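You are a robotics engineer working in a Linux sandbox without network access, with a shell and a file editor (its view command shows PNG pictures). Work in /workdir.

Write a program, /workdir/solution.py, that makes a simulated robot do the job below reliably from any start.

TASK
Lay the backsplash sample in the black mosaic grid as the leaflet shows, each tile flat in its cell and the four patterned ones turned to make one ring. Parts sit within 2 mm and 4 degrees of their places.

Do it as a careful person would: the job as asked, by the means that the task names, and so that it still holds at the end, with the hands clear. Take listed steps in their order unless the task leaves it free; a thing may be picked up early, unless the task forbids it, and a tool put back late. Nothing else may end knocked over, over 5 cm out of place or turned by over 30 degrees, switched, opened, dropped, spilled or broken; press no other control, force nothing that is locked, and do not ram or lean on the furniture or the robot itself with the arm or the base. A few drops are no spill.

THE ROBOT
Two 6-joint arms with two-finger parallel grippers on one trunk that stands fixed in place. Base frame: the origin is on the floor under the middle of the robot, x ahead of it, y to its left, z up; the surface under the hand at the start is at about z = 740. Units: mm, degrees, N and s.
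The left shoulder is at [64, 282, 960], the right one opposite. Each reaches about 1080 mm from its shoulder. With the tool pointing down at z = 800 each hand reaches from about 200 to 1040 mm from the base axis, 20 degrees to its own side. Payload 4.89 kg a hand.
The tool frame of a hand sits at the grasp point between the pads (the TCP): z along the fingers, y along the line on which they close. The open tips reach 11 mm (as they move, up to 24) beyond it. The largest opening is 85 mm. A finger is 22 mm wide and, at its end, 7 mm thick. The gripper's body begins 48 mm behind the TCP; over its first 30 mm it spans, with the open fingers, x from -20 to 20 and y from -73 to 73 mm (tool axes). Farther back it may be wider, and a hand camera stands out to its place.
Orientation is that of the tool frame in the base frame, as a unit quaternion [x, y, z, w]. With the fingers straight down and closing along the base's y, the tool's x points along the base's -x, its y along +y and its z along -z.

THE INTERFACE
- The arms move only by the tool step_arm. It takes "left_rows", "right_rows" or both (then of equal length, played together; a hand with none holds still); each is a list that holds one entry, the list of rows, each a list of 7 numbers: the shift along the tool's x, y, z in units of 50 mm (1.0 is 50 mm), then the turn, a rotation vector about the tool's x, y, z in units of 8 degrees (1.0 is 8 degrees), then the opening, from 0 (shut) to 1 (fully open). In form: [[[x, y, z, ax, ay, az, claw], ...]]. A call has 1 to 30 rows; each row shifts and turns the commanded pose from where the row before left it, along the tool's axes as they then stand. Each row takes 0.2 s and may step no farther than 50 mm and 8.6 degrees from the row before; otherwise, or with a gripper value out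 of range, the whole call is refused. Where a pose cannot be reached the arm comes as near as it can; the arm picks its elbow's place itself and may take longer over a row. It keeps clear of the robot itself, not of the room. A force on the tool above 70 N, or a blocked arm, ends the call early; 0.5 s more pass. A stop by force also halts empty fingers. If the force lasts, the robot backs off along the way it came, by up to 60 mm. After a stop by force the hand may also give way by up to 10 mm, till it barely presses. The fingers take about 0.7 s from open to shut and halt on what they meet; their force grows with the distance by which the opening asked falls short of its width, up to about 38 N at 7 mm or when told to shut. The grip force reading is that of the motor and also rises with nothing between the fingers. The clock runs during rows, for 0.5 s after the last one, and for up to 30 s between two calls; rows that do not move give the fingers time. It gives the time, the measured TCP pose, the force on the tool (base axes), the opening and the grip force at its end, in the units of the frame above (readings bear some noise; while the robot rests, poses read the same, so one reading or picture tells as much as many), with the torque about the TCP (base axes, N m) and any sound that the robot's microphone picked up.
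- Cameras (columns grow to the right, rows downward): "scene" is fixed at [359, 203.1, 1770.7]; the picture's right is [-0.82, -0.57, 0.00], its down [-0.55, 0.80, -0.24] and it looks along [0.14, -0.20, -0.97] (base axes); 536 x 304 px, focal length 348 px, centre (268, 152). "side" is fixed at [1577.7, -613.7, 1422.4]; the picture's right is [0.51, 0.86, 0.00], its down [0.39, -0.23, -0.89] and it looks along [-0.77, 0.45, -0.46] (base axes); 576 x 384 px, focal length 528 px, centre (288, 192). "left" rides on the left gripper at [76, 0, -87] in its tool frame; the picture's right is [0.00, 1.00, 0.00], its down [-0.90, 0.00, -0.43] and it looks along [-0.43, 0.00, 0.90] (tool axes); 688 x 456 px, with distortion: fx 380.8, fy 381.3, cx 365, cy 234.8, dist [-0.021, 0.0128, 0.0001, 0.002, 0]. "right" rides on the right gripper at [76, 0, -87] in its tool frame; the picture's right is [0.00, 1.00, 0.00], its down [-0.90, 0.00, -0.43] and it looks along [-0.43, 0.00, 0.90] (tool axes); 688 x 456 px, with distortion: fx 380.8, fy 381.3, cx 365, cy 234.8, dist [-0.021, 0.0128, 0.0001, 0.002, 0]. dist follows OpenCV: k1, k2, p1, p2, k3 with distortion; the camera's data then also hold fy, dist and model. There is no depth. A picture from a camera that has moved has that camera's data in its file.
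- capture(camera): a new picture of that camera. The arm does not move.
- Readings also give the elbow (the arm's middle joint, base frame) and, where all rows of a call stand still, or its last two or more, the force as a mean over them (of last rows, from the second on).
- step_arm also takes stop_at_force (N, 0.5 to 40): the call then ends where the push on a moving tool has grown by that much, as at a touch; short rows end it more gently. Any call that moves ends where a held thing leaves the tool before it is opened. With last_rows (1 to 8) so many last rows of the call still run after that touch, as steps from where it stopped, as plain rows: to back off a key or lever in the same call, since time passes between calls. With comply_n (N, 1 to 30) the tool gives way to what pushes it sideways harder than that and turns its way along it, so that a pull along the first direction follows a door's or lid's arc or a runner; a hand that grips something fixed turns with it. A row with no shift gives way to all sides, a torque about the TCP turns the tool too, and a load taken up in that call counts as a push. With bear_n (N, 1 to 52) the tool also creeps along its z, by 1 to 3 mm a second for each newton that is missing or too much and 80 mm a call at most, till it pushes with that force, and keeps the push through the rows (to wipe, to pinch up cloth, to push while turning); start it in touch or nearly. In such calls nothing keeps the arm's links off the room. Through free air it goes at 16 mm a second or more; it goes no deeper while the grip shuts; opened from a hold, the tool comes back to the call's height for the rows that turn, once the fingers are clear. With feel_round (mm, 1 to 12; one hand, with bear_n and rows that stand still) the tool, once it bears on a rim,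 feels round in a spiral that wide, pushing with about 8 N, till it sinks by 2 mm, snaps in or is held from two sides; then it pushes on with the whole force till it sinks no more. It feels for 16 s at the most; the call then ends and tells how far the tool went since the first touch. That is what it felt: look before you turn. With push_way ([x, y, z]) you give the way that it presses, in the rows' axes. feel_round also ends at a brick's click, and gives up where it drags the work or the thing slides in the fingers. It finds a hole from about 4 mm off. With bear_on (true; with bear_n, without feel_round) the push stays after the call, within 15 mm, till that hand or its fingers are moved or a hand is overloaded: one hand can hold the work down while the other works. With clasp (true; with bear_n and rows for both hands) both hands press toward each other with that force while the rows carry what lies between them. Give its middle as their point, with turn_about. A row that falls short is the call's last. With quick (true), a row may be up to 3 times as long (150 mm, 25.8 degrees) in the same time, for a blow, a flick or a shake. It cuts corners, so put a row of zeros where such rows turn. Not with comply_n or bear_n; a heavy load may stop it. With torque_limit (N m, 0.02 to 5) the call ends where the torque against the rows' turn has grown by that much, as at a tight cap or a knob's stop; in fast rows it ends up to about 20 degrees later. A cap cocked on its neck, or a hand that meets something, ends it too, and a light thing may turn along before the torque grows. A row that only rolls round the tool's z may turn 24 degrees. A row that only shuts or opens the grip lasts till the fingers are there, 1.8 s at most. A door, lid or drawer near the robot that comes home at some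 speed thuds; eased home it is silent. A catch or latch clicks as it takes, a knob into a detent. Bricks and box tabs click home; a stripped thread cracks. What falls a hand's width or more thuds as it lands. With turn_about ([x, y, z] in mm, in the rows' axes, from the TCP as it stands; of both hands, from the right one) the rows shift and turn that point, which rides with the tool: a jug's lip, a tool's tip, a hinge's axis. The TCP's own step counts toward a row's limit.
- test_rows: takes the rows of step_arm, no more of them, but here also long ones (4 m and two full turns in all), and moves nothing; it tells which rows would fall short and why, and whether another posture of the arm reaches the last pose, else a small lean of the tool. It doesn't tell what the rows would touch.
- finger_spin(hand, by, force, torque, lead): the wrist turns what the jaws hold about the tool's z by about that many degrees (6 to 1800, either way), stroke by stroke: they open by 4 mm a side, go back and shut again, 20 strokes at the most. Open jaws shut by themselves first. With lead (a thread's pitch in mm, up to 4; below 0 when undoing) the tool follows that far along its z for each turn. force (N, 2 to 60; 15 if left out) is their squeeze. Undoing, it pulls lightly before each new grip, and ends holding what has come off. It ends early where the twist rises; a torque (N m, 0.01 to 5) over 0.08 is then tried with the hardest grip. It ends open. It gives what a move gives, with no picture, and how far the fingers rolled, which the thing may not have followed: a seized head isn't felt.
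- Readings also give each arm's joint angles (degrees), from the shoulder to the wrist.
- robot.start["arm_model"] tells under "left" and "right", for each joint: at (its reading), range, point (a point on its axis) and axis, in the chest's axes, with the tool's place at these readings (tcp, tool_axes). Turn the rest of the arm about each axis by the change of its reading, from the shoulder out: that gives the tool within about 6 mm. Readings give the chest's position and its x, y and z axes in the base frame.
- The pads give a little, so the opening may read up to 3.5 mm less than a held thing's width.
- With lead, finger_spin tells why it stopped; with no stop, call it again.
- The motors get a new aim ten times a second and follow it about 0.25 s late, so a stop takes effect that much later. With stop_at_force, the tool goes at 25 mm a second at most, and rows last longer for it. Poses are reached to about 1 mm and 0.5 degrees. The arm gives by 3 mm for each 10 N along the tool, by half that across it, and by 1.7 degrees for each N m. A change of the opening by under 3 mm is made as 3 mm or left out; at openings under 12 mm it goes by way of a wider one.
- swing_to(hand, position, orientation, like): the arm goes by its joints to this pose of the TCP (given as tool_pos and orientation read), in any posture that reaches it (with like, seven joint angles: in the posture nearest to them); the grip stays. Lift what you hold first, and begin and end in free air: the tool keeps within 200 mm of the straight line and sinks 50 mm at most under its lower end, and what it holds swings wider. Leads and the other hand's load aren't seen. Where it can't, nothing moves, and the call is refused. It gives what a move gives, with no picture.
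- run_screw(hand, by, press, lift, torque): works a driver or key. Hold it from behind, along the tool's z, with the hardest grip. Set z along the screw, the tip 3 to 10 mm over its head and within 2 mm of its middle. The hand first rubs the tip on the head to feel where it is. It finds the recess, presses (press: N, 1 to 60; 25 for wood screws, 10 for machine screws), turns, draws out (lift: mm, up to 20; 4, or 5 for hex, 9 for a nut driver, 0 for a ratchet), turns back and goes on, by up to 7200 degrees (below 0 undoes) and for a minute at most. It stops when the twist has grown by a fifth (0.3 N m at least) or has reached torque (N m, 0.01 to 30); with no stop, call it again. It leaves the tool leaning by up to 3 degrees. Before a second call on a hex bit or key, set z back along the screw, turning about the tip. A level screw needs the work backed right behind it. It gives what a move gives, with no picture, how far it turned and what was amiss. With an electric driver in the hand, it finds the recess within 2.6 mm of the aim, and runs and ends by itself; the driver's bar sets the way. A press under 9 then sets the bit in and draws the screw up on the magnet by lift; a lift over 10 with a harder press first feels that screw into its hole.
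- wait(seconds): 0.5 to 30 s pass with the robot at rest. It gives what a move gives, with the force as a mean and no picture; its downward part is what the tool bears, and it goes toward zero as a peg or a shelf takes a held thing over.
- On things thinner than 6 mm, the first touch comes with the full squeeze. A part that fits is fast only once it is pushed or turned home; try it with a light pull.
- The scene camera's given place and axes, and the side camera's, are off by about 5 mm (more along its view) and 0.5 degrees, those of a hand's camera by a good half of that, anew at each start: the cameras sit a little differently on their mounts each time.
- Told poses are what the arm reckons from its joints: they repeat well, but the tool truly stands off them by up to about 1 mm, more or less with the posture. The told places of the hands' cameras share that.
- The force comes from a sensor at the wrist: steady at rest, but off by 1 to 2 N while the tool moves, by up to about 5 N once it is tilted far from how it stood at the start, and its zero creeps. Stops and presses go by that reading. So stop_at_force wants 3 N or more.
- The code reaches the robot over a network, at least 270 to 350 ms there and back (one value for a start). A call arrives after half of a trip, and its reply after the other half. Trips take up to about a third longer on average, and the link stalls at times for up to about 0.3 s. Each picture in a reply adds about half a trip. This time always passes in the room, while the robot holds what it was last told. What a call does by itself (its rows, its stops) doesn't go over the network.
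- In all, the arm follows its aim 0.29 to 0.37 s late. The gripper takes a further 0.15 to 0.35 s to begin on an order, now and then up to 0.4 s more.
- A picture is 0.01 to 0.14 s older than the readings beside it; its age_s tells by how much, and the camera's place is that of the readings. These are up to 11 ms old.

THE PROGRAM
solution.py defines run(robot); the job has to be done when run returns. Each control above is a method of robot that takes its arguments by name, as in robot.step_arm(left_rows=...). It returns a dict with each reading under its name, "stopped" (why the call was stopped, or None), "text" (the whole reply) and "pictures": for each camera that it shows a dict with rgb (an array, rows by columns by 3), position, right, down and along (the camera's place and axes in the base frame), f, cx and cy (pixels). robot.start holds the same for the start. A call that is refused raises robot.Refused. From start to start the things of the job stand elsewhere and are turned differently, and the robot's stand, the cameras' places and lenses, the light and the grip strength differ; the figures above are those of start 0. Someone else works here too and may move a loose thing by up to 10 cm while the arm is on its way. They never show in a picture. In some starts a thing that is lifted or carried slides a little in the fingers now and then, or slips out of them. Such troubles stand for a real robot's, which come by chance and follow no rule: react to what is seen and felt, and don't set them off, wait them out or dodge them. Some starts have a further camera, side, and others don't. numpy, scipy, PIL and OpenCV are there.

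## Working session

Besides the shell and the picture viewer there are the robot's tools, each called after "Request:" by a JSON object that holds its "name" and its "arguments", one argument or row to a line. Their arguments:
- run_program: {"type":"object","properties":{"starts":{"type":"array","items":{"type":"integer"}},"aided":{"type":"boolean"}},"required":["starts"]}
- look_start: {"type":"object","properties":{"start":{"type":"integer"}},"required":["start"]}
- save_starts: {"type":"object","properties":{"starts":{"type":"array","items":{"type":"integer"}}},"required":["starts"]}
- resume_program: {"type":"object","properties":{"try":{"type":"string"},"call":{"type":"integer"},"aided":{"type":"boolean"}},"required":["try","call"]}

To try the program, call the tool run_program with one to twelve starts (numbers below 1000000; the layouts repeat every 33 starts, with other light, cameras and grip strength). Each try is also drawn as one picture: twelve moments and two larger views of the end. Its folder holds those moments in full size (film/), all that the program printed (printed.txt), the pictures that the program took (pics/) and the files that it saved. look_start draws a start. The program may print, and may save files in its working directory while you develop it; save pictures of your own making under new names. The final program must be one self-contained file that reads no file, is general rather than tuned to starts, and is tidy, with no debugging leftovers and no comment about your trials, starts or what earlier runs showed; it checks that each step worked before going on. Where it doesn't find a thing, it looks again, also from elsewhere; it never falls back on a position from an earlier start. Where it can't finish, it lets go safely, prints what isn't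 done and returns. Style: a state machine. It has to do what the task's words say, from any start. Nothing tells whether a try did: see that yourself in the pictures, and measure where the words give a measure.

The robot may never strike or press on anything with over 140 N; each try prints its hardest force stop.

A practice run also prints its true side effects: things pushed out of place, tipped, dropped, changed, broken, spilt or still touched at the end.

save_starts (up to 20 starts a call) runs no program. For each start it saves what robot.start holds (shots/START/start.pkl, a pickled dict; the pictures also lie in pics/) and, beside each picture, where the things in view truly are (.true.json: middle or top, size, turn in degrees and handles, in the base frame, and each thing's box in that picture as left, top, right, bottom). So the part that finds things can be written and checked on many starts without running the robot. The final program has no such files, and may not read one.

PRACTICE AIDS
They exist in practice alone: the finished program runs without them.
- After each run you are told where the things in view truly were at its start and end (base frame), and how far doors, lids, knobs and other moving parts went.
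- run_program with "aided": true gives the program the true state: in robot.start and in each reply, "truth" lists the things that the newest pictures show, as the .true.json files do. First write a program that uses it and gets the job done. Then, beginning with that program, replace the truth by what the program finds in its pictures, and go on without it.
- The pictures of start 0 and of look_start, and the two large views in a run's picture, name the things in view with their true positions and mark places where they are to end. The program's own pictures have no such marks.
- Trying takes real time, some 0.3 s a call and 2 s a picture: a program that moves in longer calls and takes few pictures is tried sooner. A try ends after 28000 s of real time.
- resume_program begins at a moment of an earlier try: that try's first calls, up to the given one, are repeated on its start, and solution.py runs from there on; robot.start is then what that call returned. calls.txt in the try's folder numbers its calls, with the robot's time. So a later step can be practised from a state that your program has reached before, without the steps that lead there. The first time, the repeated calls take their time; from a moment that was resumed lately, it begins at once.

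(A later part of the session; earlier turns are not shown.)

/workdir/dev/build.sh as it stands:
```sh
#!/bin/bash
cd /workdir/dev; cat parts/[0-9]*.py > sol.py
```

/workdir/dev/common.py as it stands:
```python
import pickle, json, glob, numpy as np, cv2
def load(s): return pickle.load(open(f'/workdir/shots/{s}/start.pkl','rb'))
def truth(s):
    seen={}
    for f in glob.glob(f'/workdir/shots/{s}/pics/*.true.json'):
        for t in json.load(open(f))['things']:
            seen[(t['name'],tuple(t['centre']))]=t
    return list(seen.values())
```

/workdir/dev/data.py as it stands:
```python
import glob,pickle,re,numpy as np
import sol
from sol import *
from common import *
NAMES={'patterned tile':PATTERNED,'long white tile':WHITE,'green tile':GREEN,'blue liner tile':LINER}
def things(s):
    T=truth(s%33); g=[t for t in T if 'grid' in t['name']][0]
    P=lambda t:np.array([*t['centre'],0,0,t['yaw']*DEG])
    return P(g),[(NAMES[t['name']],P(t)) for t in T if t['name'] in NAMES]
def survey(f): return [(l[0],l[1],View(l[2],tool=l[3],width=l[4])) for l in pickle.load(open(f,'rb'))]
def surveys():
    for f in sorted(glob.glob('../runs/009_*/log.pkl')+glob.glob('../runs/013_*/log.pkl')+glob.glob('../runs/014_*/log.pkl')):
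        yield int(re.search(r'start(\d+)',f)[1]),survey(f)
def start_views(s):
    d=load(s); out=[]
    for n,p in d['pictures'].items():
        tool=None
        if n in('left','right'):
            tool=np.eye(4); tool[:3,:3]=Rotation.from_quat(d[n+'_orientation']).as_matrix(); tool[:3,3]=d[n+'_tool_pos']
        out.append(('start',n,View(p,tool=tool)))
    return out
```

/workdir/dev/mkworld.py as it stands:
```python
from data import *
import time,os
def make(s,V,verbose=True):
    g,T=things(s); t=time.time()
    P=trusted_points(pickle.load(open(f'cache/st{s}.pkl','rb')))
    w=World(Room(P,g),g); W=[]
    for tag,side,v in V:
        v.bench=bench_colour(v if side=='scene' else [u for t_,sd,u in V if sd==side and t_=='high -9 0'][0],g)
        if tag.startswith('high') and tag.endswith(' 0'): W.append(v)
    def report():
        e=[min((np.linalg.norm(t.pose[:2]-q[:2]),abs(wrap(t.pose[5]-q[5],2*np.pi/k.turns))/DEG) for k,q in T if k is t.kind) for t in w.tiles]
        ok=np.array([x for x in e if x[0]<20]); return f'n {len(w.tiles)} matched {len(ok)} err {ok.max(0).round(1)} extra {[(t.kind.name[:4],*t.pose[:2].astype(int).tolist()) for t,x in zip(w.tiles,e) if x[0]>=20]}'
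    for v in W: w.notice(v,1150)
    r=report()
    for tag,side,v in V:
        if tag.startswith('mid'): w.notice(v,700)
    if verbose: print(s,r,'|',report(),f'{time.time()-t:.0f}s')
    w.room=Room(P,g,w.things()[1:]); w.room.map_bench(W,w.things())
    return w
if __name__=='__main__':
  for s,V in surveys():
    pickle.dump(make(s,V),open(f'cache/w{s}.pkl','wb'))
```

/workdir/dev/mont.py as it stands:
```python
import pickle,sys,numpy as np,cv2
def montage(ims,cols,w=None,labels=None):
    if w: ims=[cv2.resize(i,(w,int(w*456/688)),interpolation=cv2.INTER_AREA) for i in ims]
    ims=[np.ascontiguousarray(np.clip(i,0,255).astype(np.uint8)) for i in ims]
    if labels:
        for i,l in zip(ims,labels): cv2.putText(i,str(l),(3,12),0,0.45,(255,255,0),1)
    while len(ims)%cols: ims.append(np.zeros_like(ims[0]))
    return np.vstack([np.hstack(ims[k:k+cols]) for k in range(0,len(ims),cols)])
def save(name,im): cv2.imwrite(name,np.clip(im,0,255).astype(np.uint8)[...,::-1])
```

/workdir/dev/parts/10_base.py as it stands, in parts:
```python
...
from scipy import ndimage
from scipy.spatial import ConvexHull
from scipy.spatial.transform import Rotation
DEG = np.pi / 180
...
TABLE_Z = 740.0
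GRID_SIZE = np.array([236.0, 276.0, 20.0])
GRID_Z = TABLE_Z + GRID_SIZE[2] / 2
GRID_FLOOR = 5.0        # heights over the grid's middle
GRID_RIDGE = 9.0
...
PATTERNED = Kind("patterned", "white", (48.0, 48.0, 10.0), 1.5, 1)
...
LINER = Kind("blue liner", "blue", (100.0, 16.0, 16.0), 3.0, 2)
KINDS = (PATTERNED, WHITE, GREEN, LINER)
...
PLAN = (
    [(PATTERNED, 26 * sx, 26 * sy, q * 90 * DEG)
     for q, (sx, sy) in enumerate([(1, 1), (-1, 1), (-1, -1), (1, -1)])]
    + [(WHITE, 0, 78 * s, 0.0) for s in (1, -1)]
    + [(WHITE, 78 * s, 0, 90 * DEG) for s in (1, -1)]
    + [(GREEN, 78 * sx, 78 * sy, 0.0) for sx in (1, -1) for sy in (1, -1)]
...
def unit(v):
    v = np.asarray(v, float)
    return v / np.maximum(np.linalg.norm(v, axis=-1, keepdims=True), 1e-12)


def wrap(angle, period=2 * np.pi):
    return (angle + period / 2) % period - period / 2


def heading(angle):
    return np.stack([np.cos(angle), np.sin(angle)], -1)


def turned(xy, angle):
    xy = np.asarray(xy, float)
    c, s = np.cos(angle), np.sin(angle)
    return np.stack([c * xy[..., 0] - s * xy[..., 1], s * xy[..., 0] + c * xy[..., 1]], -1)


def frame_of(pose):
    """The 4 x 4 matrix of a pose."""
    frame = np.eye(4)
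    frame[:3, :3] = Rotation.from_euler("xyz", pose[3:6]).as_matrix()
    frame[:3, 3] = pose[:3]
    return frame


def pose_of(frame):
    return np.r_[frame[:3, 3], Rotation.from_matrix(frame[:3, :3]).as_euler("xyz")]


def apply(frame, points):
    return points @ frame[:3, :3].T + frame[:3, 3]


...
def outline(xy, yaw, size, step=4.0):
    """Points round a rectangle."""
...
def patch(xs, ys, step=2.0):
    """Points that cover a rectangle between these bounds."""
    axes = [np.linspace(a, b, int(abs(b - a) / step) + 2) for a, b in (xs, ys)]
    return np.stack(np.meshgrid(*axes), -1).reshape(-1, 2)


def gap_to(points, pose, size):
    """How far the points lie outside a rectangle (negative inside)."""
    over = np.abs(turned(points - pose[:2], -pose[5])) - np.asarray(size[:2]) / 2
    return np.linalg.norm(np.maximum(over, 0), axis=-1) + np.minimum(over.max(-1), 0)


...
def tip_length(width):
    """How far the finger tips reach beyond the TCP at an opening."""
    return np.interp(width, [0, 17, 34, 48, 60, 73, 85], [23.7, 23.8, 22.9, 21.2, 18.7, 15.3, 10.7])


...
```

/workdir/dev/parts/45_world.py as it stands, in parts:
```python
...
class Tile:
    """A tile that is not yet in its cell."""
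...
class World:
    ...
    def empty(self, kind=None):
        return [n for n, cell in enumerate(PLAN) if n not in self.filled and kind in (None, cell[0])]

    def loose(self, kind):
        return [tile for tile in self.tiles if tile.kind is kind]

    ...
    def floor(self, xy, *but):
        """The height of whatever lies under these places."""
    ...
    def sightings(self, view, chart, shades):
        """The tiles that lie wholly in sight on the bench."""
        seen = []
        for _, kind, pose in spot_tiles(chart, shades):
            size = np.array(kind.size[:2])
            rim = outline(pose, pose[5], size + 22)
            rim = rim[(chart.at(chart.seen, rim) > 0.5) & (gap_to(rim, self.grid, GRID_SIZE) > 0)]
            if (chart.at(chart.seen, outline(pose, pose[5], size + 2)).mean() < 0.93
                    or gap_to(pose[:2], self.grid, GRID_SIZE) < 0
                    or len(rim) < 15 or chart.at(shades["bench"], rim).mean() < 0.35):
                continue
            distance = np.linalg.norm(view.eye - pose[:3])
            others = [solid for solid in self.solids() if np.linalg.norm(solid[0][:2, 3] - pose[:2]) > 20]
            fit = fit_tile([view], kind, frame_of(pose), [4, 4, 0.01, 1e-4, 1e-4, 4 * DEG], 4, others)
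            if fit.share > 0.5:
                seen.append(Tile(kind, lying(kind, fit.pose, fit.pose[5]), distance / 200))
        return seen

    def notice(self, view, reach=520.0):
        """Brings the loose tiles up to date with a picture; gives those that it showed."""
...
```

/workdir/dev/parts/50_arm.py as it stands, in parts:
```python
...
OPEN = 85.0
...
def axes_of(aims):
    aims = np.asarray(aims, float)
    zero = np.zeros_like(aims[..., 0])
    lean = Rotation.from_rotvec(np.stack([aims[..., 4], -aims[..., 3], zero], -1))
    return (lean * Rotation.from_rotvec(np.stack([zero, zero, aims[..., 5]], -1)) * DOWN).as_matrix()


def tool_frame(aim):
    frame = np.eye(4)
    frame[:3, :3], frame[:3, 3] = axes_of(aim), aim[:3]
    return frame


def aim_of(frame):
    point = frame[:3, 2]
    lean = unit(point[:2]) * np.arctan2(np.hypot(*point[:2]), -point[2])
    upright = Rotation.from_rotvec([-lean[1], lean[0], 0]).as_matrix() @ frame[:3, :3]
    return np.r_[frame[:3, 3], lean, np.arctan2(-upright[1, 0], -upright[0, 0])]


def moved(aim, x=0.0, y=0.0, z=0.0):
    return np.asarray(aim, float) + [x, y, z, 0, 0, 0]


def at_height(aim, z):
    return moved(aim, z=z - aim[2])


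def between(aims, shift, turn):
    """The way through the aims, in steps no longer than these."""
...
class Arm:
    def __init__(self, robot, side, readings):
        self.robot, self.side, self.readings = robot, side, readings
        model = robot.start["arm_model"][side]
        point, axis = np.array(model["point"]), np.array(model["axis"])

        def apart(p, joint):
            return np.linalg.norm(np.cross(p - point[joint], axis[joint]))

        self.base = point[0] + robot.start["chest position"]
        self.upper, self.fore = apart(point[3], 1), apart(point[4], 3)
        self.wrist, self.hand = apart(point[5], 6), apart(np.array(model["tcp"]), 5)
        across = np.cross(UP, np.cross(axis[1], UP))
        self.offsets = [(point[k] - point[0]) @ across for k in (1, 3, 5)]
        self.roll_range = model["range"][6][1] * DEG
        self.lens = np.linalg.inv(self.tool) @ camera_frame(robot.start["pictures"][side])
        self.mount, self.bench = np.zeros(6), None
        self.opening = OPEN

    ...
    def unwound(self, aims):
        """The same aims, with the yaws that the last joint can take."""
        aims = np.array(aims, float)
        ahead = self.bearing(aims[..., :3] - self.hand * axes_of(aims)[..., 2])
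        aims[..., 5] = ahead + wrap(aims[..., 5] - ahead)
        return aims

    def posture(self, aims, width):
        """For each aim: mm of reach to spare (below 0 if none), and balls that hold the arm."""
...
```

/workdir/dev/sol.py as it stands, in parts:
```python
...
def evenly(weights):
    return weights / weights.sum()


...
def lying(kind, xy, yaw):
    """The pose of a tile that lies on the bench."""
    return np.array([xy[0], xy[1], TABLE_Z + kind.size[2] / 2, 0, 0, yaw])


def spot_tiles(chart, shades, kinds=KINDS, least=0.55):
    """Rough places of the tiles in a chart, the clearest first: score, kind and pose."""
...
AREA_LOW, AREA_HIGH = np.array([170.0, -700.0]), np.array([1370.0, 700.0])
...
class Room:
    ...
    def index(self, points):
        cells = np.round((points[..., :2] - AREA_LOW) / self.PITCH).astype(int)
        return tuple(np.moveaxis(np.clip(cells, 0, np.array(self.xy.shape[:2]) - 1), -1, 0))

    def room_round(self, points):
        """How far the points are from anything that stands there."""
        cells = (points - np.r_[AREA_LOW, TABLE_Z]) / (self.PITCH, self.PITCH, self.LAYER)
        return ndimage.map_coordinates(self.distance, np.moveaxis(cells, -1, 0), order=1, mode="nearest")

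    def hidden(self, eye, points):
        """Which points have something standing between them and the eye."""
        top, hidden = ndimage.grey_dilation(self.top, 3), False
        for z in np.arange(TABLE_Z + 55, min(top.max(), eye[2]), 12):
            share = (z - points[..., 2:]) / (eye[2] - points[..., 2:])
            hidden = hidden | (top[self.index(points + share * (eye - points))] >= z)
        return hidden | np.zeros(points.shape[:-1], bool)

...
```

```bash
cd /workdir/dev; python3 - <<'E'
s=open('parts/45_world.py').read()
s=s.replace("for _, kind, pose in spot_tiles(chart, shades):","for score, kind, pose in spot_tiles(chart, shades):")
s=s.replace('''                seen.append(Tile(kind, lying(kind, fit.pose, fit.pose[5]), distance / 200))
''','''                seen.append(Tile(kind, lying(kind, fit.pose, fit.pose[5]), distance / 200))
            elif score > 0.85:
                seen.append(Tile(kind, pose, 2 + distance / 200))
''')
open('parts/45_world.py','w').write(s)
E
cat > parts/60_plan.py <<'E'
# ------------------------------------------------------------------ planning

FINGER_HALF, FINGER_THICK = 11.0, 7.5
GRIP_DEPTH, LEAST_DEPTH = 7.0, 4.8
HOVER = 58.0            # of the TCP over a grasp, for a look at the tile
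CARRY = 32.0            # of a carried tile over its seat in the grid
LOW_TOP = TABLE_Z + 36  # tiles and grid stay below this
AJAR = 72.0             # the opening of an empty hand on its way


@dataclass
class Grasp:
    arm: Arm
    tile: Tile
    key: tuple          # side, quarter turns against the tile, shift along the fingers' width
    aim: np.ndarray
    opening: float
    cost: float

    @property
    def held(self):
        """The tile in the tool's frame."""
        return np.linalg.inv(tool_frame(self.aim)) @ frame_of(self.tile.pose)


@dataclass
class Carry:
    """Take a tile to a cell or, if that is None, to a place on the bench."""
    grasp: Grasp
    cell: int
    target: np.ndarray  # the tile's frame there


@dataclass
class Drag:
    """Slide a tile, or with None the grid, under the shut fingers."""
    arm: Arm
    tile: Tile
    key: tuple
    aim: np.ndarray     # where the fingers bear on it
    shift: np.ndarray


def shifted(pose, xy):
    return pose + np.r_[xy, 0, 0, 0, 0]


def touching(point, lean, yaw):
    """The aim at which the lowest part of the shut fingers is at this point."""
    aim = np.r_[point, lean, yaw]
    corners = np.array([(x, y, tip_length(0)) for x in (-11, 11) for y in (-7, 7)]) @ axes_of(aim).T
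    aim[:3] -= evenly(np.exp(corners[:, 2].min() - corners[:, 2])) @ corners
    return aim


class Planner:
    def __init__(self, world, arms):
        self.world, self.arms = world, arms

    # -- what the arms can do

    def leeway(self, arm, aims, width, load=None):
        """For each aim the reach to spare and the arm's room; `load` is a kind and its held frame."""
        aims = np.asarray(aims, float)
        spare, centres, radii = arm.posture(aims, width)
        room = (self.world.room.room_round(centres) - radii).min(1)
        room = np.minimum(room, (centres[:, :, 2] - radii - LOW_TOP)[:, radii > 23].min(1) + 6)
        if load:
            kind, held = load
            half = kind.size[1] / 2
            spots = apply(held, np.outer([-1, 0, 1], [kind.size[0] / 2 - half, 0, 0]))
            spots = aims[:, None, :3] + np.einsum("nij,kj->nki", axes_of(aims), spots)
            room = np.minimum(room, self.world.room.room_round(spots).min(1) - 1.3 * half)
        return spare - 10, room - 6

    def ease(self, arm, aims, width, rise, load=None):
        """How well the arm can come down on each aim; below 0 if it can't."""
        aims = arm.unwound(aims)
        column = np.concatenate([moved(aims, z=k * rise) for k in (0, 0.5, 1)])
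        return np.minimum(*self.leeway(arm, column, width, load)).reshape(3, -1).min(0)

    def route(self, arm, goal, width, load=None):
        """Aims that lead the arm clear of everything to a goal, as short and low as may be."""
        start, goal = arm.aim, arm.unwound(goal)
        spare, room = self.leeway(arm, [start, goal], width, load)
        least_spare, least_room = min(spare.min(), 0) - 3, min(room.min() - 1, 12)

        def length(way):
            steps = np.diff([start, *way], axis=0)
            return np.linalg.norm(steps[:, :3] * [1, 1, 3 if load else 1], axis=1).sum()

        ways = [[goal], [np.r_[start[:3], goal[3:]], goal], [np.r_[goal[:3], start[3:]], goal]]
        middle, low = (start + goal) / 2, max(start[2], goal[2])
        for z in {low, low + 50, low + 120, max(low, 1080), max(low, 1180)}:
            ways += [[at_height(start, z), goal], [at_height(goal, z), goal],
                     [at_height(start, z), at_height(goal, z), goal]]
            for x, y in itertools.product((-240, -120, -50, 0, 50, 120, 240), repeat=2):
                via = at_height(moved(middle, x, y), z)
                first, last = np.r_[via[:3], start[3:]], np.r_[via[:3], goal[3:]]
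                ways += [[via, goal], [first, last, goal], [at_height(start, z), first, last, goal],
                         [first, last, at_height(goal, z), goal]]
        for way in sorted(ways, key=lambda way: round(length(way)) + 5 * len(way)):
            aims = between([start, *way], 15, 6 * DEG)
            spare, room = self.leeway(arm, aims, width, load)
            ends = np.minimum(np.arange(len(aims)), np.arange(len(aims))[::-1])
            if spare.min() >= least_spare and (room >= np.minimum(least_room + ends, max(least_room, 8))).all():
                yield way

    def viewpoints(self, arm, point, distances, yaws=None):
        """Aims from which the hand's camera has a point in the middle of its picture, the best first."""
        bearing = arm.bearing(np.asarray(point))
        yaws = bearing + np.arange(-150, 151, 30) * DEG if yaws is None else yaws
        options = list(itertools.product(distances, yaws, np.array([0, 15, 30, 45, -15]) * DEG))
        aims = np.array([np.r_[point, lean * heading(bearing), yaw] for _, yaw, lean in options])
        axes = axes_of(aims)
        sight = axes @ [-np.sin(18 * DEG), 0, np.cos(18 * DEG)]
        distance = np.array([option[0] for option in options])
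        aims[:, :3] -= distance[:, None] * sight + axes @ arm.lens[:3, 3]
        aims = arm.unwound(aims)
        spare, room = self.leeway(arm, aims, OPEN)
        eyes = np.asarray(point) - distance[:, None] * sight
        good = (spare > 15) & (room > 15) & (aims[:, 2] > LOW_TOP + 40) & (aims[:, 0] > 280)
        cost = distance * (1 + 1.5 * (1 + sight[:, 2])) + 15 * np.abs(aims[:, 5] - arm.aim[5]) + 60 * np.hypot(*aims[:, 3:5].T)
        return [aims[k] for k in np.argsort(cost)
                if good[k] and not self.world.room.hidden(eyes[k], np.array([point], float))[0]]

    # -- taking a tile

    def bite(self, tile, quarter, along):
        """Where the fingers find room beside a tile: aim, opening and cost; None if they don't."""
        yaw, width = tile.pose[5] + quarter * 90 * DEG, tile.kind.size[1]
        middle = tile.pose[:2] + along * heading(yaw)
        top = tile.top(middle + np.outer([-1, 1], width / 2 * heading(yaw + 90 * DEG))).min()
        best = None
        for play in (6.0, 4.5, 3.2, 2.3):
            one = patch((-FINGER_HALF - 2, FINGER_HALF + 2), (width / 2, width / 2 + FINGER_THICK + play + min(play, 3)))
            under = self.world.floor(middle + turned(np.vstack([one, -one]), yaw), tile).max()
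            tips = max(top - GRIP_DEPTH, under + 0.3)
            cost = 3 * (6 - play) + 0.5 * abs(along) + 12 * (tips - top + GRIP_DEPTH)
            if top - tips >= LEAST_DEPTH and (best is None or cost < best[2]):
                best = np.r_[middle, tips + tip_length(width), 0, 0, yaw], width + 2 * play, cost
            if tips == top - GRIP_DEPTH:
                break
        return best

    def grasps(self, tile, arms=None, margin=0.0):
        """The ways to take a tile, the best first."""
        arms = [arm for arm in arms or self.arms if np.linalg.norm(tile.pose[:2] - arm.base[:2]) < 950 - margin]
        square = tile.kind.size[0] == tile.kind.size[1]
        found = []
        for quarter, along in itertools.product((0, 1) if square else (0,), (0, 7, -7) if square else (0, 12, -12, 22, -22)):
            bite = self.bite(tile, quarter, along) if arms else None
            for arm in arms if bite else ():
                aim, opening, cost = bite
                aims = arm.unwound([aim, aim + [0, 0, 0, 0, 0, np.pi]])
                ease = np.minimum(self.ease(arm, aims, opening, HOVER), self.ease(arm, moved(aims, z=HOVER), AJAR, 0))
                for half in (0, 1):
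                    key = (arm.side, quarter + 2 * half, along * (1 - 2 * half))
                    if ease[half] >= margin and key not in tile.barred:
                        found.append(Grasp(arm, tile, key, aims[half], opening, cost + max(0, 30 - ease[half])))
        return sorted(found, key=lambda grasp: grasp.cost)

    def regrasp(self, grasp):
        """The same grasp on a tile that has been measured anew."""
        return next((g for g in self.grasps(grasp.tile, [grasp.arm], -4) if g.key == grasp.key), None)

    # -- laying it

    def seats(self, arm, kind, held, cell, grid=None):
        """The ways to hold a tile in a cell: the tile's frames, the aims and how easy each is."""
        frames = [self.world.cell(cell, grid) @ frame_of([0, 0, 0, 0, 0, 2 * np.pi * k / kind.turns])
                  for k in range(kind.turns)]
        aims = arm.unwound([aim_of(frame @ np.linalg.inv(held)) for frame in frames])
        return frames, aims, self.ease(arm, aims, kind.size[1] + 10, CARRY + 15, (kind, held))

    def best_seat(self, arm, kind, held, cell, yaw):
        """The cost and the tile's frame of the best of them, for a hand that comes with this yaw."""
        frames, aims, ease = self.seats(arm, kind, held, cell)
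        options = []
        for frame, aim, room in zip(frames, aims, ease):
            fingers = frame[:2, 3] + np.outer([-1, 1], (kind.size[1] / 2 + 6) * heading(aim[5] + 90 * DEG))
            crowded = self.world.floor(fingers).max() > GRID_Z + GRID_RIDGE + 1
            if room >= 0:
                options.append((max(0, 30 - room) + 3 * abs(aim[5] - yaw) + 8 * crowded, frame))
        return min(options, key=lambda option: option[0], default=None)

    def best_carry(self, grasps, cell):
        """The cost and the plan of the best way to bring a tile to a cell with one of these grasps."""
        best = (np.inf, None)
        for grasp in grasps:
            if grasp.cost < best[0]:
                seat = self.best_seat(grasp.arm, grasp.tile.kind, grasp.held, cell, grasp.aim[5])
                cost = grasp.cost + seat[0] if seat else np.inf
                if cost < best[0]:
                    best = (cost, Carry(grasp, cell, seat[1]))
        return best

    def servers(self, cell, grid=None, margin=0.0):
        """The arms that can lay a tile in a cell."""
        kind = PLAN[cell][0]
        tool = np.r_[0, 0, kind.size[2] / 2 - GRIP_DEPTH + tip_length(kind.size[1]), 0, 0, 0]
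        turns = (0, 90, 180, 270) if kind is PATTERNED else (0,)
        helds = [np.linalg.inv(tool_frame(tool + [0, 0, 0, 0, 0, turn * DEG])) for turn in turns]
        return [arm for arm in self.arms
                if any(self.seats(arm, kind, held, cell, grid)[2].max() >= margin for held in helds)]

    # -- making a tile available

    def gaps(self, points, things):
        return np.min([gap_to(points, pose, size) for pose, size in things], 0)

    def places(self, tile, near, avoid=(), gap=20.0):
        """Free poses for a tile on the bench, the nearest first."""
        room, things = self.world.room, self.world.things(tile) + list(avoid)
        xy = room.xy[::2, ::2][room.usable[::2, ::2] > tile.kind.size[1] / 2 + 2]
        xy = xy[self.gaps(xy, things) > tile.kind.size[1] / 2 + gap]
        yaws = self.world.grid[5] + np.arange(0, 360, 30) * DEG
        for spot in xy[np.argsort(np.linalg.norm(xy - near[:2], axis=1))]:
            edges = spot + turned(outline((0, 0), 0, tile.kind.size, 12), yaws[:, None])
            free = (self.gaps(edges, things).min(1) > gap) & (room.usable[room.index(edges)].min(1) > 0)
            for yaw in sorted(yaws[free], key=lambda yaw: abs(wrap(yaw - near[5]))):
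                yield lying(tile.kind, spot, yaw)

    def grasps_at(self, tile, pose, arms, margin):
        """The grasps that there would be on a tile if it lay at this pose."""
        there = Tile(tile.kind, pose, 0.0)
        tiles, self.world.tiles = self.world.tiles, [t for t in self.world.tiles if t is not tile]
        grasps = self.grasps(there, arms, margin)
        self.world.tiles = tiles
        return [grasp for grasp in grasps if grasp.cost < 32]

    def resting_place(self, arm, tile, held, takers, avoid=()):
        """A tile's frame on the bench, where this arm can put it and one of the takers can take it."""
        for gap in (20.0, 14.0):
            for pose in self.places(tile, tile.pose, avoid, gap):
                if all(min(np.linalg.norm(pose[:2] - a.base[:2]) for a in group) < 905 for group in ([arm], takers)):
                    aim = aim_of(frame_of(pose) @ np.linalg.inv(held))
                    if (self.ease(arm, [aim], AJAR, HOVER, (tile.kind, held))[0] >= 5
                            and self.grasps_at(tile, pose, takers, 10)):
                        return frame_of(pose)
        return None

    def presses(self, tile):
        """The ways to put a fingertip on a tile, the best first: arm, key, aim."""
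        found = []
        for arm in self.arms:
            outward = np.arctan2(*(tile.pose[:2] - arm.base[:2])[::-1])
            inward = turned(-heading(outward), -tile.pose[5])
            room = np.maximum(np.array(tile.kind.size[:2]) / 2 - 12, 0)
            options = list(itertools.product((0, 1), (0, 15, 28, 38, 46, 54), (0, 20, -20), (0, 90, -90, 160, -160)))
            aims = []
            for edge, lean, swing, turn in options:
                xy = tile.pose[:2] + turned(edge * room * np.clip(2 * inward, -1, 1), tile.pose[5])
                way = outward + swing * DEG
                aims.append(touching(np.r_[xy, tile.top(xy)], lean * DEG * heading(way), way + turn * DEG))
            aims = arm.unwound(aims)
            for option, aim, ease in zip(options, aims, self.ease(arm, aims, 0, 35)):
                edge, lean, swing, turn = option
                if ease >= 0 and (arm.side, *option) not in tile.barred:
                    cost = lean + 25 * edge + abs(swing) / 4 + abs(turn) / 20 + max(0, 20 - ease)
                    found.append((cost, arm, (arm.side, *option), aim))
        return [option[1:] for option in sorted(found, key=lambda option: option[0])]

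    def lanes(self, tile, takers, avoid):
        """Straight slides that end where a tile can be taken: the shift and the tiles in the way."""
        room, edge = self.world.room, outline(tile.pose, tile.pose[5], tile.kind.size, 8)
        steps, found = np.arange(0, 270, 10.0), []
        others = [t for t in self.world.tiles if t is not tile]
        for way in heading(np.arange(0, 360, 10) * DEG):
            swept = edge + steps[:, None, None] * way
            gaps = np.array([gap_to(swept, pose, size).min(1) for pose, size in self.world.things(tile)])
            tight = gaps < np.minimum(gaps[:, :1] - 1, 6)
            standing = room.top[room.index(swept)]
            hemmed = ((standing > 0) & (standing < LOW_TOP + 15)).sum(1)
            inland = room.usable[room.index(swept.mean(1))]
            for k in range(2, len(steps)):
                if tight[0, k] or hemmed[k] > hemmed[0] or inland[k] < min(inland[0], 20):
                    break
                blockers = [t for t, close, gap in zip(others, tight[1:], gaps[1:]) if close[:k + 1].any()]
                pose = shifted(tile.pose, steps[k] * way)
                if len(blockers) > 2 or (avoid and self.gaps(swept[k], avoid).min() < 8):
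                    continue
                tiles, self.world.tiles = self.world.tiles, [t for t in self.world.tiles if t not in blockers]
                good = self.grasps_at(tile, pose, takers, 12)
                self.world.tiles = tiles
                if good:
                    found.append((steps[k] * way, blockers))
                    break
        return sorted(found, key=lambda lane: 200 * len(lane[1]) + np.linalg.norm(lane[0]))

    def free_up(self, tile, takers, avoid=(), depth=2):
        """A move that helps to bring a tile out of the zones, to where one of the takers can take it."""
        grasps = self.grasps(tile)
        for arm in self.arms:
            for grasp in [grasp for grasp in grasps if grasp.arm is arm][:2]:
                target = self.resting_place(arm, tile, grasp.held, takers, avoid)
                if target is not None:
                    return Carry(grasp, None, target)
        presses = self.presses(tile)
        for shift, blockers in self.lanes(tile, takers if grasps else self.arms, avoid)[:8] if presses else ():
            drag = next((Drag(arm, tile, key, aim, shift) for arm, key, aim in presses[:40]
                         if self.ease(arm, np.linspace(aim, moved(aim, *shift), 6), 0, 35).min() >= 0), None)
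            if drag and not blockers:
                return drag
            if drag and depth:
                lane = [(shifted(tile.pose, share * shift), tile.kind.size) for share in np.linspace(0, 1, 9)]
                move = self.free_up(blockers[0], self.arms, [*avoid, *lane], depth - 1)
                if move:
                    return move
        return None

    # -- bringing the grid within reach

    def hook(self, shift):
        """A pull on the grid, by a rib of an empty cell."""
        way, options = unit(shift), []
        for cell in self.world.empty():
            kind, frame = PLAN[cell][0], self.world.cell(cell)
            half = np.abs(way @ frame[:2, :2]) @ kind.size[:2] / 2
            xy = frame[:2, 3] + way * max(half - FINGER_HALF - 3, 0)
            ahead, aside = turned(xy - self.world.grid[:2], -np.arctan2(way[1], way[0]))
            across = half < FINGER_HALF + 1
            for arm, turn in itertools.product(self.arms, (90, -90) if across else (0, 180)):
                yaw = np.arctan2(way[1], way[0]) + turn * DEG
                aim = arm.unwound(touching(np.r_[xy, GRID_Z + GRID_FLOOR], (0, 0), yaw))
                ease = self.ease(arm, np.linspace(aim, moved(aim, *shift), 4), 0, HOVER).min()
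                if ease >= 0:
                    cost = 3 * abs(aside) - ahead + 200 * (kind is LINER) + max(0, 40 - ease) + 3 * abs(aim[5] - arm.aim[5])
                    options.append((cost, Drag(arm, None, (), aim, shift)))
        return min(options, key=lambda option: option[0], default=(0, None))[1]

    def bring_grid(self):
        """A move that helps to bring every empty cell within an arm's reach."""
        world = self.world
        ways = heading(world.grid[5] + np.arange(4) * 90 * DEG)
        cells = sorted(world.empty(), key=lambda cell: len(self.servers(cell)))
        for margin, distance, way in itertools.product((8, 0), np.arange(10, 171, 10), ways):
            there = shifted(world.grid, distance * way)
            edge = outline(there, there[5], GRID_SIZE[:2] + 10)
            if (world.room.inland[world.room.index(there)] < 60 or world.room.top[world.room.index(edge)].any()
                    or not all(self.servers(cell, there, margin) for cell in cells)):
                continue
            lane = [(shifted(world.grid, share * distance * way), GRID_SIZE) for share in (0.5, 1.1)]
            blockers = [t for t in world.tiles
                        if self.gaps(outline(t.pose, t.pose[5], t.kind.size), lane).min() < 8]
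            move = self.free_up(blockers[0], self.arms, lane) if blockers else self.hook(distance * way)
            if move:
                return move
        return None

    def next_move(self, kind):
        """What to do next toward laying the tiles of this kind; None if there is no way."""
        world = self.world
        if not all(self.servers(cell) for cell in world.empty()):
            move = self.bring_grid()
            if move:
                return move
        tiles, cells = world.loose(kind), [cell for cell in world.empty(kind) if self.servers(cell)]
        grasps = [self.grasps(tile) for tile in tiles]
        options = [[self.best_carry(own, cell) for cell in cells] for own in grasps]
        if not tiles or not cells:
            return None
        pairs = list(zip(*linear_sum_assignment([[min(cost, 1e4) for cost, _ in row] for row in options])))
        direct = [options[t][c] for t, c in pairs if options[t][c][1]]
        if direct:
            return min(direct, key=lambda option: option[0] + 100 * option[1].grasp.arm.parked)[1]
        takers = [arm for arm in self.arms if any(arm in self.servers(cell) for cell in cells)]
        for tile in sorted(tiles, key=lambda tile: tile.pose[0]):
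            move = self.free_up(tile, takers)
            if move:
                return move
        return None


E
sed -i 's/^from scipy.spatial import ConvexHull/from scipy.optimize import linear_sum_assignment\nfrom scipy.spatial import ConvexHull/' parts/10_base.py
sed -i 's/        self.opening = OPEN$/        self.opening, self.parked = OPEN, False/' parts/50_arm.py; ./build.sh
cat > t_plan.py <<'E'
from data import *
import time,sys
class R: pass
def simulate(s,w,verbose=False):
    r=R(); r.start=load(s%33); rd=dict(r.start); arms=[Arm(r,x,rd) for x in ('left','right')]; P=Planner(w,arms)
    def setaim(a,aim):
        F=tool_frame(aim); rd[a.side+'_tool_pos']=F[:3,3]; rd[a.side+'_orientation']=Rotation.from_matrix(F[:3,:3]).as_quat()
    def park(a): return np.array([330,520*np.sign(a.base[1]),1240,0,0,0.])
    for a in arms: setaim(a,park(a)); a.parked=True
    out=[];t0=time.time(); tmax=0
    def go(a,aim,width,load=None):
        for b in arms:
            if b is not a and not b.parked: go(b,park(b),AJAR); b.parked=True
        way=next(P.route(a,aim,width,load),None); a.parked=False
        if way is None: out.append('NOROUTE')
        elif load and max(x[2] for x in way)>aim[2]+30: out.append(f'high{max(x[2] for x in way):.0f}')
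        setaim(a,aim)
    for it in range(60):
        if not w.empty(): break
        kind=PLAN[w.empty()[0]][0]; t=time.time(); m=P.next_move(kind); tmax=max(tmax,time.time()-t)
        if m is None: out.append(f'STUCK {kind.name} {[t.pose[:2].round().tolist() for t in w.loose(kind)]} cells {[len(P.servers(c)) for c in w.empty()]}'); break
        if isinstance(m,Drag):
            go(m.arm,moved(m.aim,z=35),0); setaim(m.arm,moved(m.aim,*m.shift,35))
            if m.tile: m.tile.pose=shifted(m.tile.pose,m.shift); out.append(f'drag({m.tile.kind.name[0]},{m.key[0][0]}{m.key[1:]},{np.linalg.norm(m.shift):.0f})')
            else: w.grid=shifted(w.grid,m.shift); out.append(f'GRID{m.shift.round()}')
        else:
            g=m.grasp; go(g.arm,moved(g.aim,z=HOVER),AJAR); load_=(g.tile.kind,g.held); setaim(g.arm,moved(g.aim,z=CARRY+15))
            aim=aim_of(m.target@np.linalg.inv(g.held)); go(g.arm,at_height(aim,g.aim[2]+CARRY+15),48,load_)
            if m.cell is None: out.append(f'move({g.tile.kind.name[0]},{g.arm.side[0]})'); g.tile.pose=pose_of(m.target)
            else: w.tiles.remove(g.tile); w.filled.add(m.cell); out.append(g.arm.side[0]+(f'{g.key[2]}' if g.key[2] else ''))
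    print(s,len(w.filled),f'{time.time()-t0:.0f}s max {tmax:.1f}',' '.join(out))
if __name__=='__main__':
  for f in sorted(glob.glob('cache/w*.pkl')):
    s=int(re.search(r'w(\d+)',f)[1])
    if len(sys.argv)>1 and str(s) not in sys.argv: continue
    w=pickle.load(open(f,'rb')); g,T=things(s)
    for t in w.tiles: t.kind=[k for k in KINDS if k==t.kind][0]
    extra=[t for t in w.tiles if not any(k is t.kind and np.linalg.norm(t.pose[:2]-q[:2])<20 for k,q in T)]
    w.tiles=[Tile(k,q,1) for k,q in T]+extra[:16-len(T)]
    simulate(s,w)
E
python3 mkworld.py >/dev/null; python3 t_plan.py
```

```text
33 15 8s max 1.4 l l7 r r-7 l l l l12 l r drag(g,r(0, 15, 0, 0),60) r-7 drag(g,l(0, 15, 20, 0),50) l l r r STUCK blue liner [[853.0, 204.0]] cells [2]
35 16 8s max 1.5 l l r r r l l move(b,r) drag(l,r(0, 28, 0, 0),100) r r r r l l l-12 r drag(b,r(0, 15, 0, 0),30) r-22
40 16 7s max 1.1 l r r l l l l l-22 l l r drag(g,r(0, 15, 0, 0),20) r-7 l l l drag(b,l(0, 15, 0, 0),40) l-12
41 16 9s max 1.6 l l l l l l l22 drag(l,l(0, 15, 20, 90),60) l-22 l r r drag(g,r(0, 15, 0, 0),40) r7 r r l drag(b,r(0, 15, 0, 0),20) r-22
44 16 9s max 2.0 r r r move(l,r) drag(p,l(0, 28, 0, 0),70) r-7 r l l drag(l,r(0, 28, 0, 0),80) r-22 r r r7 l l l r-22 drag(b,r(0, 38, 0, -90),130) r-22
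46 16 19s max 4.4 r r drag(p,r(0, 15, 0, 0),40) r-7 drag(p,l(0, 28, 20, 0),90) l7 l l l drag(l,r(0, 28, 0, 0),70) l22 l l r drag(b,l(0, 15, 0, 0),50) drag(g,l(0, 28, 0, 0),80) r-7 r r r l
49 16 7s max 1.4 r r l r r r l l r r drag(g,l(0, 28, 0, 0),80) r-7 drag(g,l(0, 28, 20, 0),80) l-7 l l r r
50 7 6s max 1.9 l l l drag(p,r(0, 28, 0, 0),60) move(p,r) l-7 l l drag(l,l(0, 15, 0, 0),30) l22 STUCK long white [[921.0, 112.0]] cells [1, 2, 1, 2, 1, 1, 1, 2, 1]
53 16 7s max 2.0 r r r l l r r r r r l l-7 l l r drag(b,r(0, 38, 0, 90),140) move(b,r) l-22
54 16 10s max 1.6 r l l move(l,l) drag(p,l(0, 38, 20, -160),130) l-7 l l l r-12 r r-7 l l r r drag(b,l(0, 28, 0, 0),60) r22 drag(b,r(0, 28, 0, 0),80) r-22
60 16 8s max 1.6 l l r r r r r22 l l r r r-7 l l drag(b,r(0, 28, 0, 0),90) r drag(b,r(0, 38, 0, 90),140) r
61 3 5s max 3.4 GRID[ -0. -30.] r r drag(p,r(0, 15, 0, 0),50) r-7 STUCK patterned [[1032.0, 72.0]] cells [2, 2, 2, 2, 2, 2, 2, 2, 2, 1, 2, 2, 2]
```

```bash
cd /workdir/dev
cat > draw.py <<'E'
from data import *
from mont import *
lut=cv2.applyColorMap(np.arange(256,dtype=np.uint8),cv2.COLORMAP_JET)[:,0,::-1]
COL={'patterned':(255,200,0),'long white':(255,255,255),'green':(0,200,0),'blue liner':(60,120,255)}
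def world_pic(w,k=2.5):
    room=w.room
    im=np.where((room.usable>0)[...,None],np.array([110,90,60]),np.where((room.inland>0)[...,None],np.array([60,50,30]),0))
    im=np.where((room.top>0)[...,None],lut[np.clip((room.top-760)/280*255,0,255).astype(int)],im)
    im=cv2.resize(im[::-1,::-1].astype(np.uint8),None,fx=k,fy=k,interpolation=0)
    px=lambda xy:np.round(((AREA_HIGH-xy)/5+.5)[...,::-1]*k).astype(np.int32)
    cv2.polylines(im,[px(outline(w.grid,w.grid[5],GRID_SIZE))],True,(200,200,200))
    for t in w.tiles: cv2.fillPoly(im,[px(outline(t.pose,t.pose[5],t.kind.size))],COL[t.kind.name])
    for y in (420,-420): cv2.circle(im,tuple(px(np.array([60.,y]))),int(915/5*k),(255,0,255))
    return im
E
python3 - <<'E'
from draw import *
import t_plan
ims=[]
for s in (33,50,61):
    w=pickle.load(open(f'cache/w{s}.pkl','rb')); g,T=things(s)
    for t in w.tiles: t.kind=[k for k in KINDS if k==t.kind][0]
    extra=[t for t in w.tiles if not any(k is t.kind and np.linalg.norm(t.pose[:2]-q[:2])<20 for k,q in T)]
    w.tiles=[Tile(k,q,1) for k,q in T]+extra[:16-len(T)]
    t_plan.simulate(s,w); ims.append(world_pic(w,3)[60:,150:650])
g=cv2.imread('/workdir/shots/1/pics/000_side.png')[:200,60:260,::-1]
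ims.append(cv2.resize(g,(500,ims[0].shape[0]*1))) if 0 else None
g=cv2.resize(g,(500,500),interpolation=cv2.INTER_CUBIC); pad=np.zeros_like(ims[0]); pad[:500]=g; ims.append(pad)
save('a.png',montage(ims,4))
E
```

```text
33 15 8s max 1.4 l l7 r r-7 l l l l12 l r drag(g,r(0, 15, 0, 0),60) r-7 drag(g,l(0, 15, 20, 0),50) l l r r STUCK blue liner [[853.0, 204.0]] cells [2]
50 7 5s max 1.6 l l l drag(p,r(0, 28, 0, 0),60) move(p,r) l-7 l l drag(l,l(0, 15, 0, 0),30) l22 STUCK long white [[921.0, 112.0]] cells [1, 2, 1, 2, 1, 1, 1, 2, 1]
61 3 5s max 4.1 GRID[ -0. -30.] r r drag(p,r(0, 15, 0, 0),50) r-7 STUCK patterned [[1032.0, 72.0]] cells [2, 2, 2, 2, 2, 2, 2, 2, 2, 1, 2, 2, 2]
```

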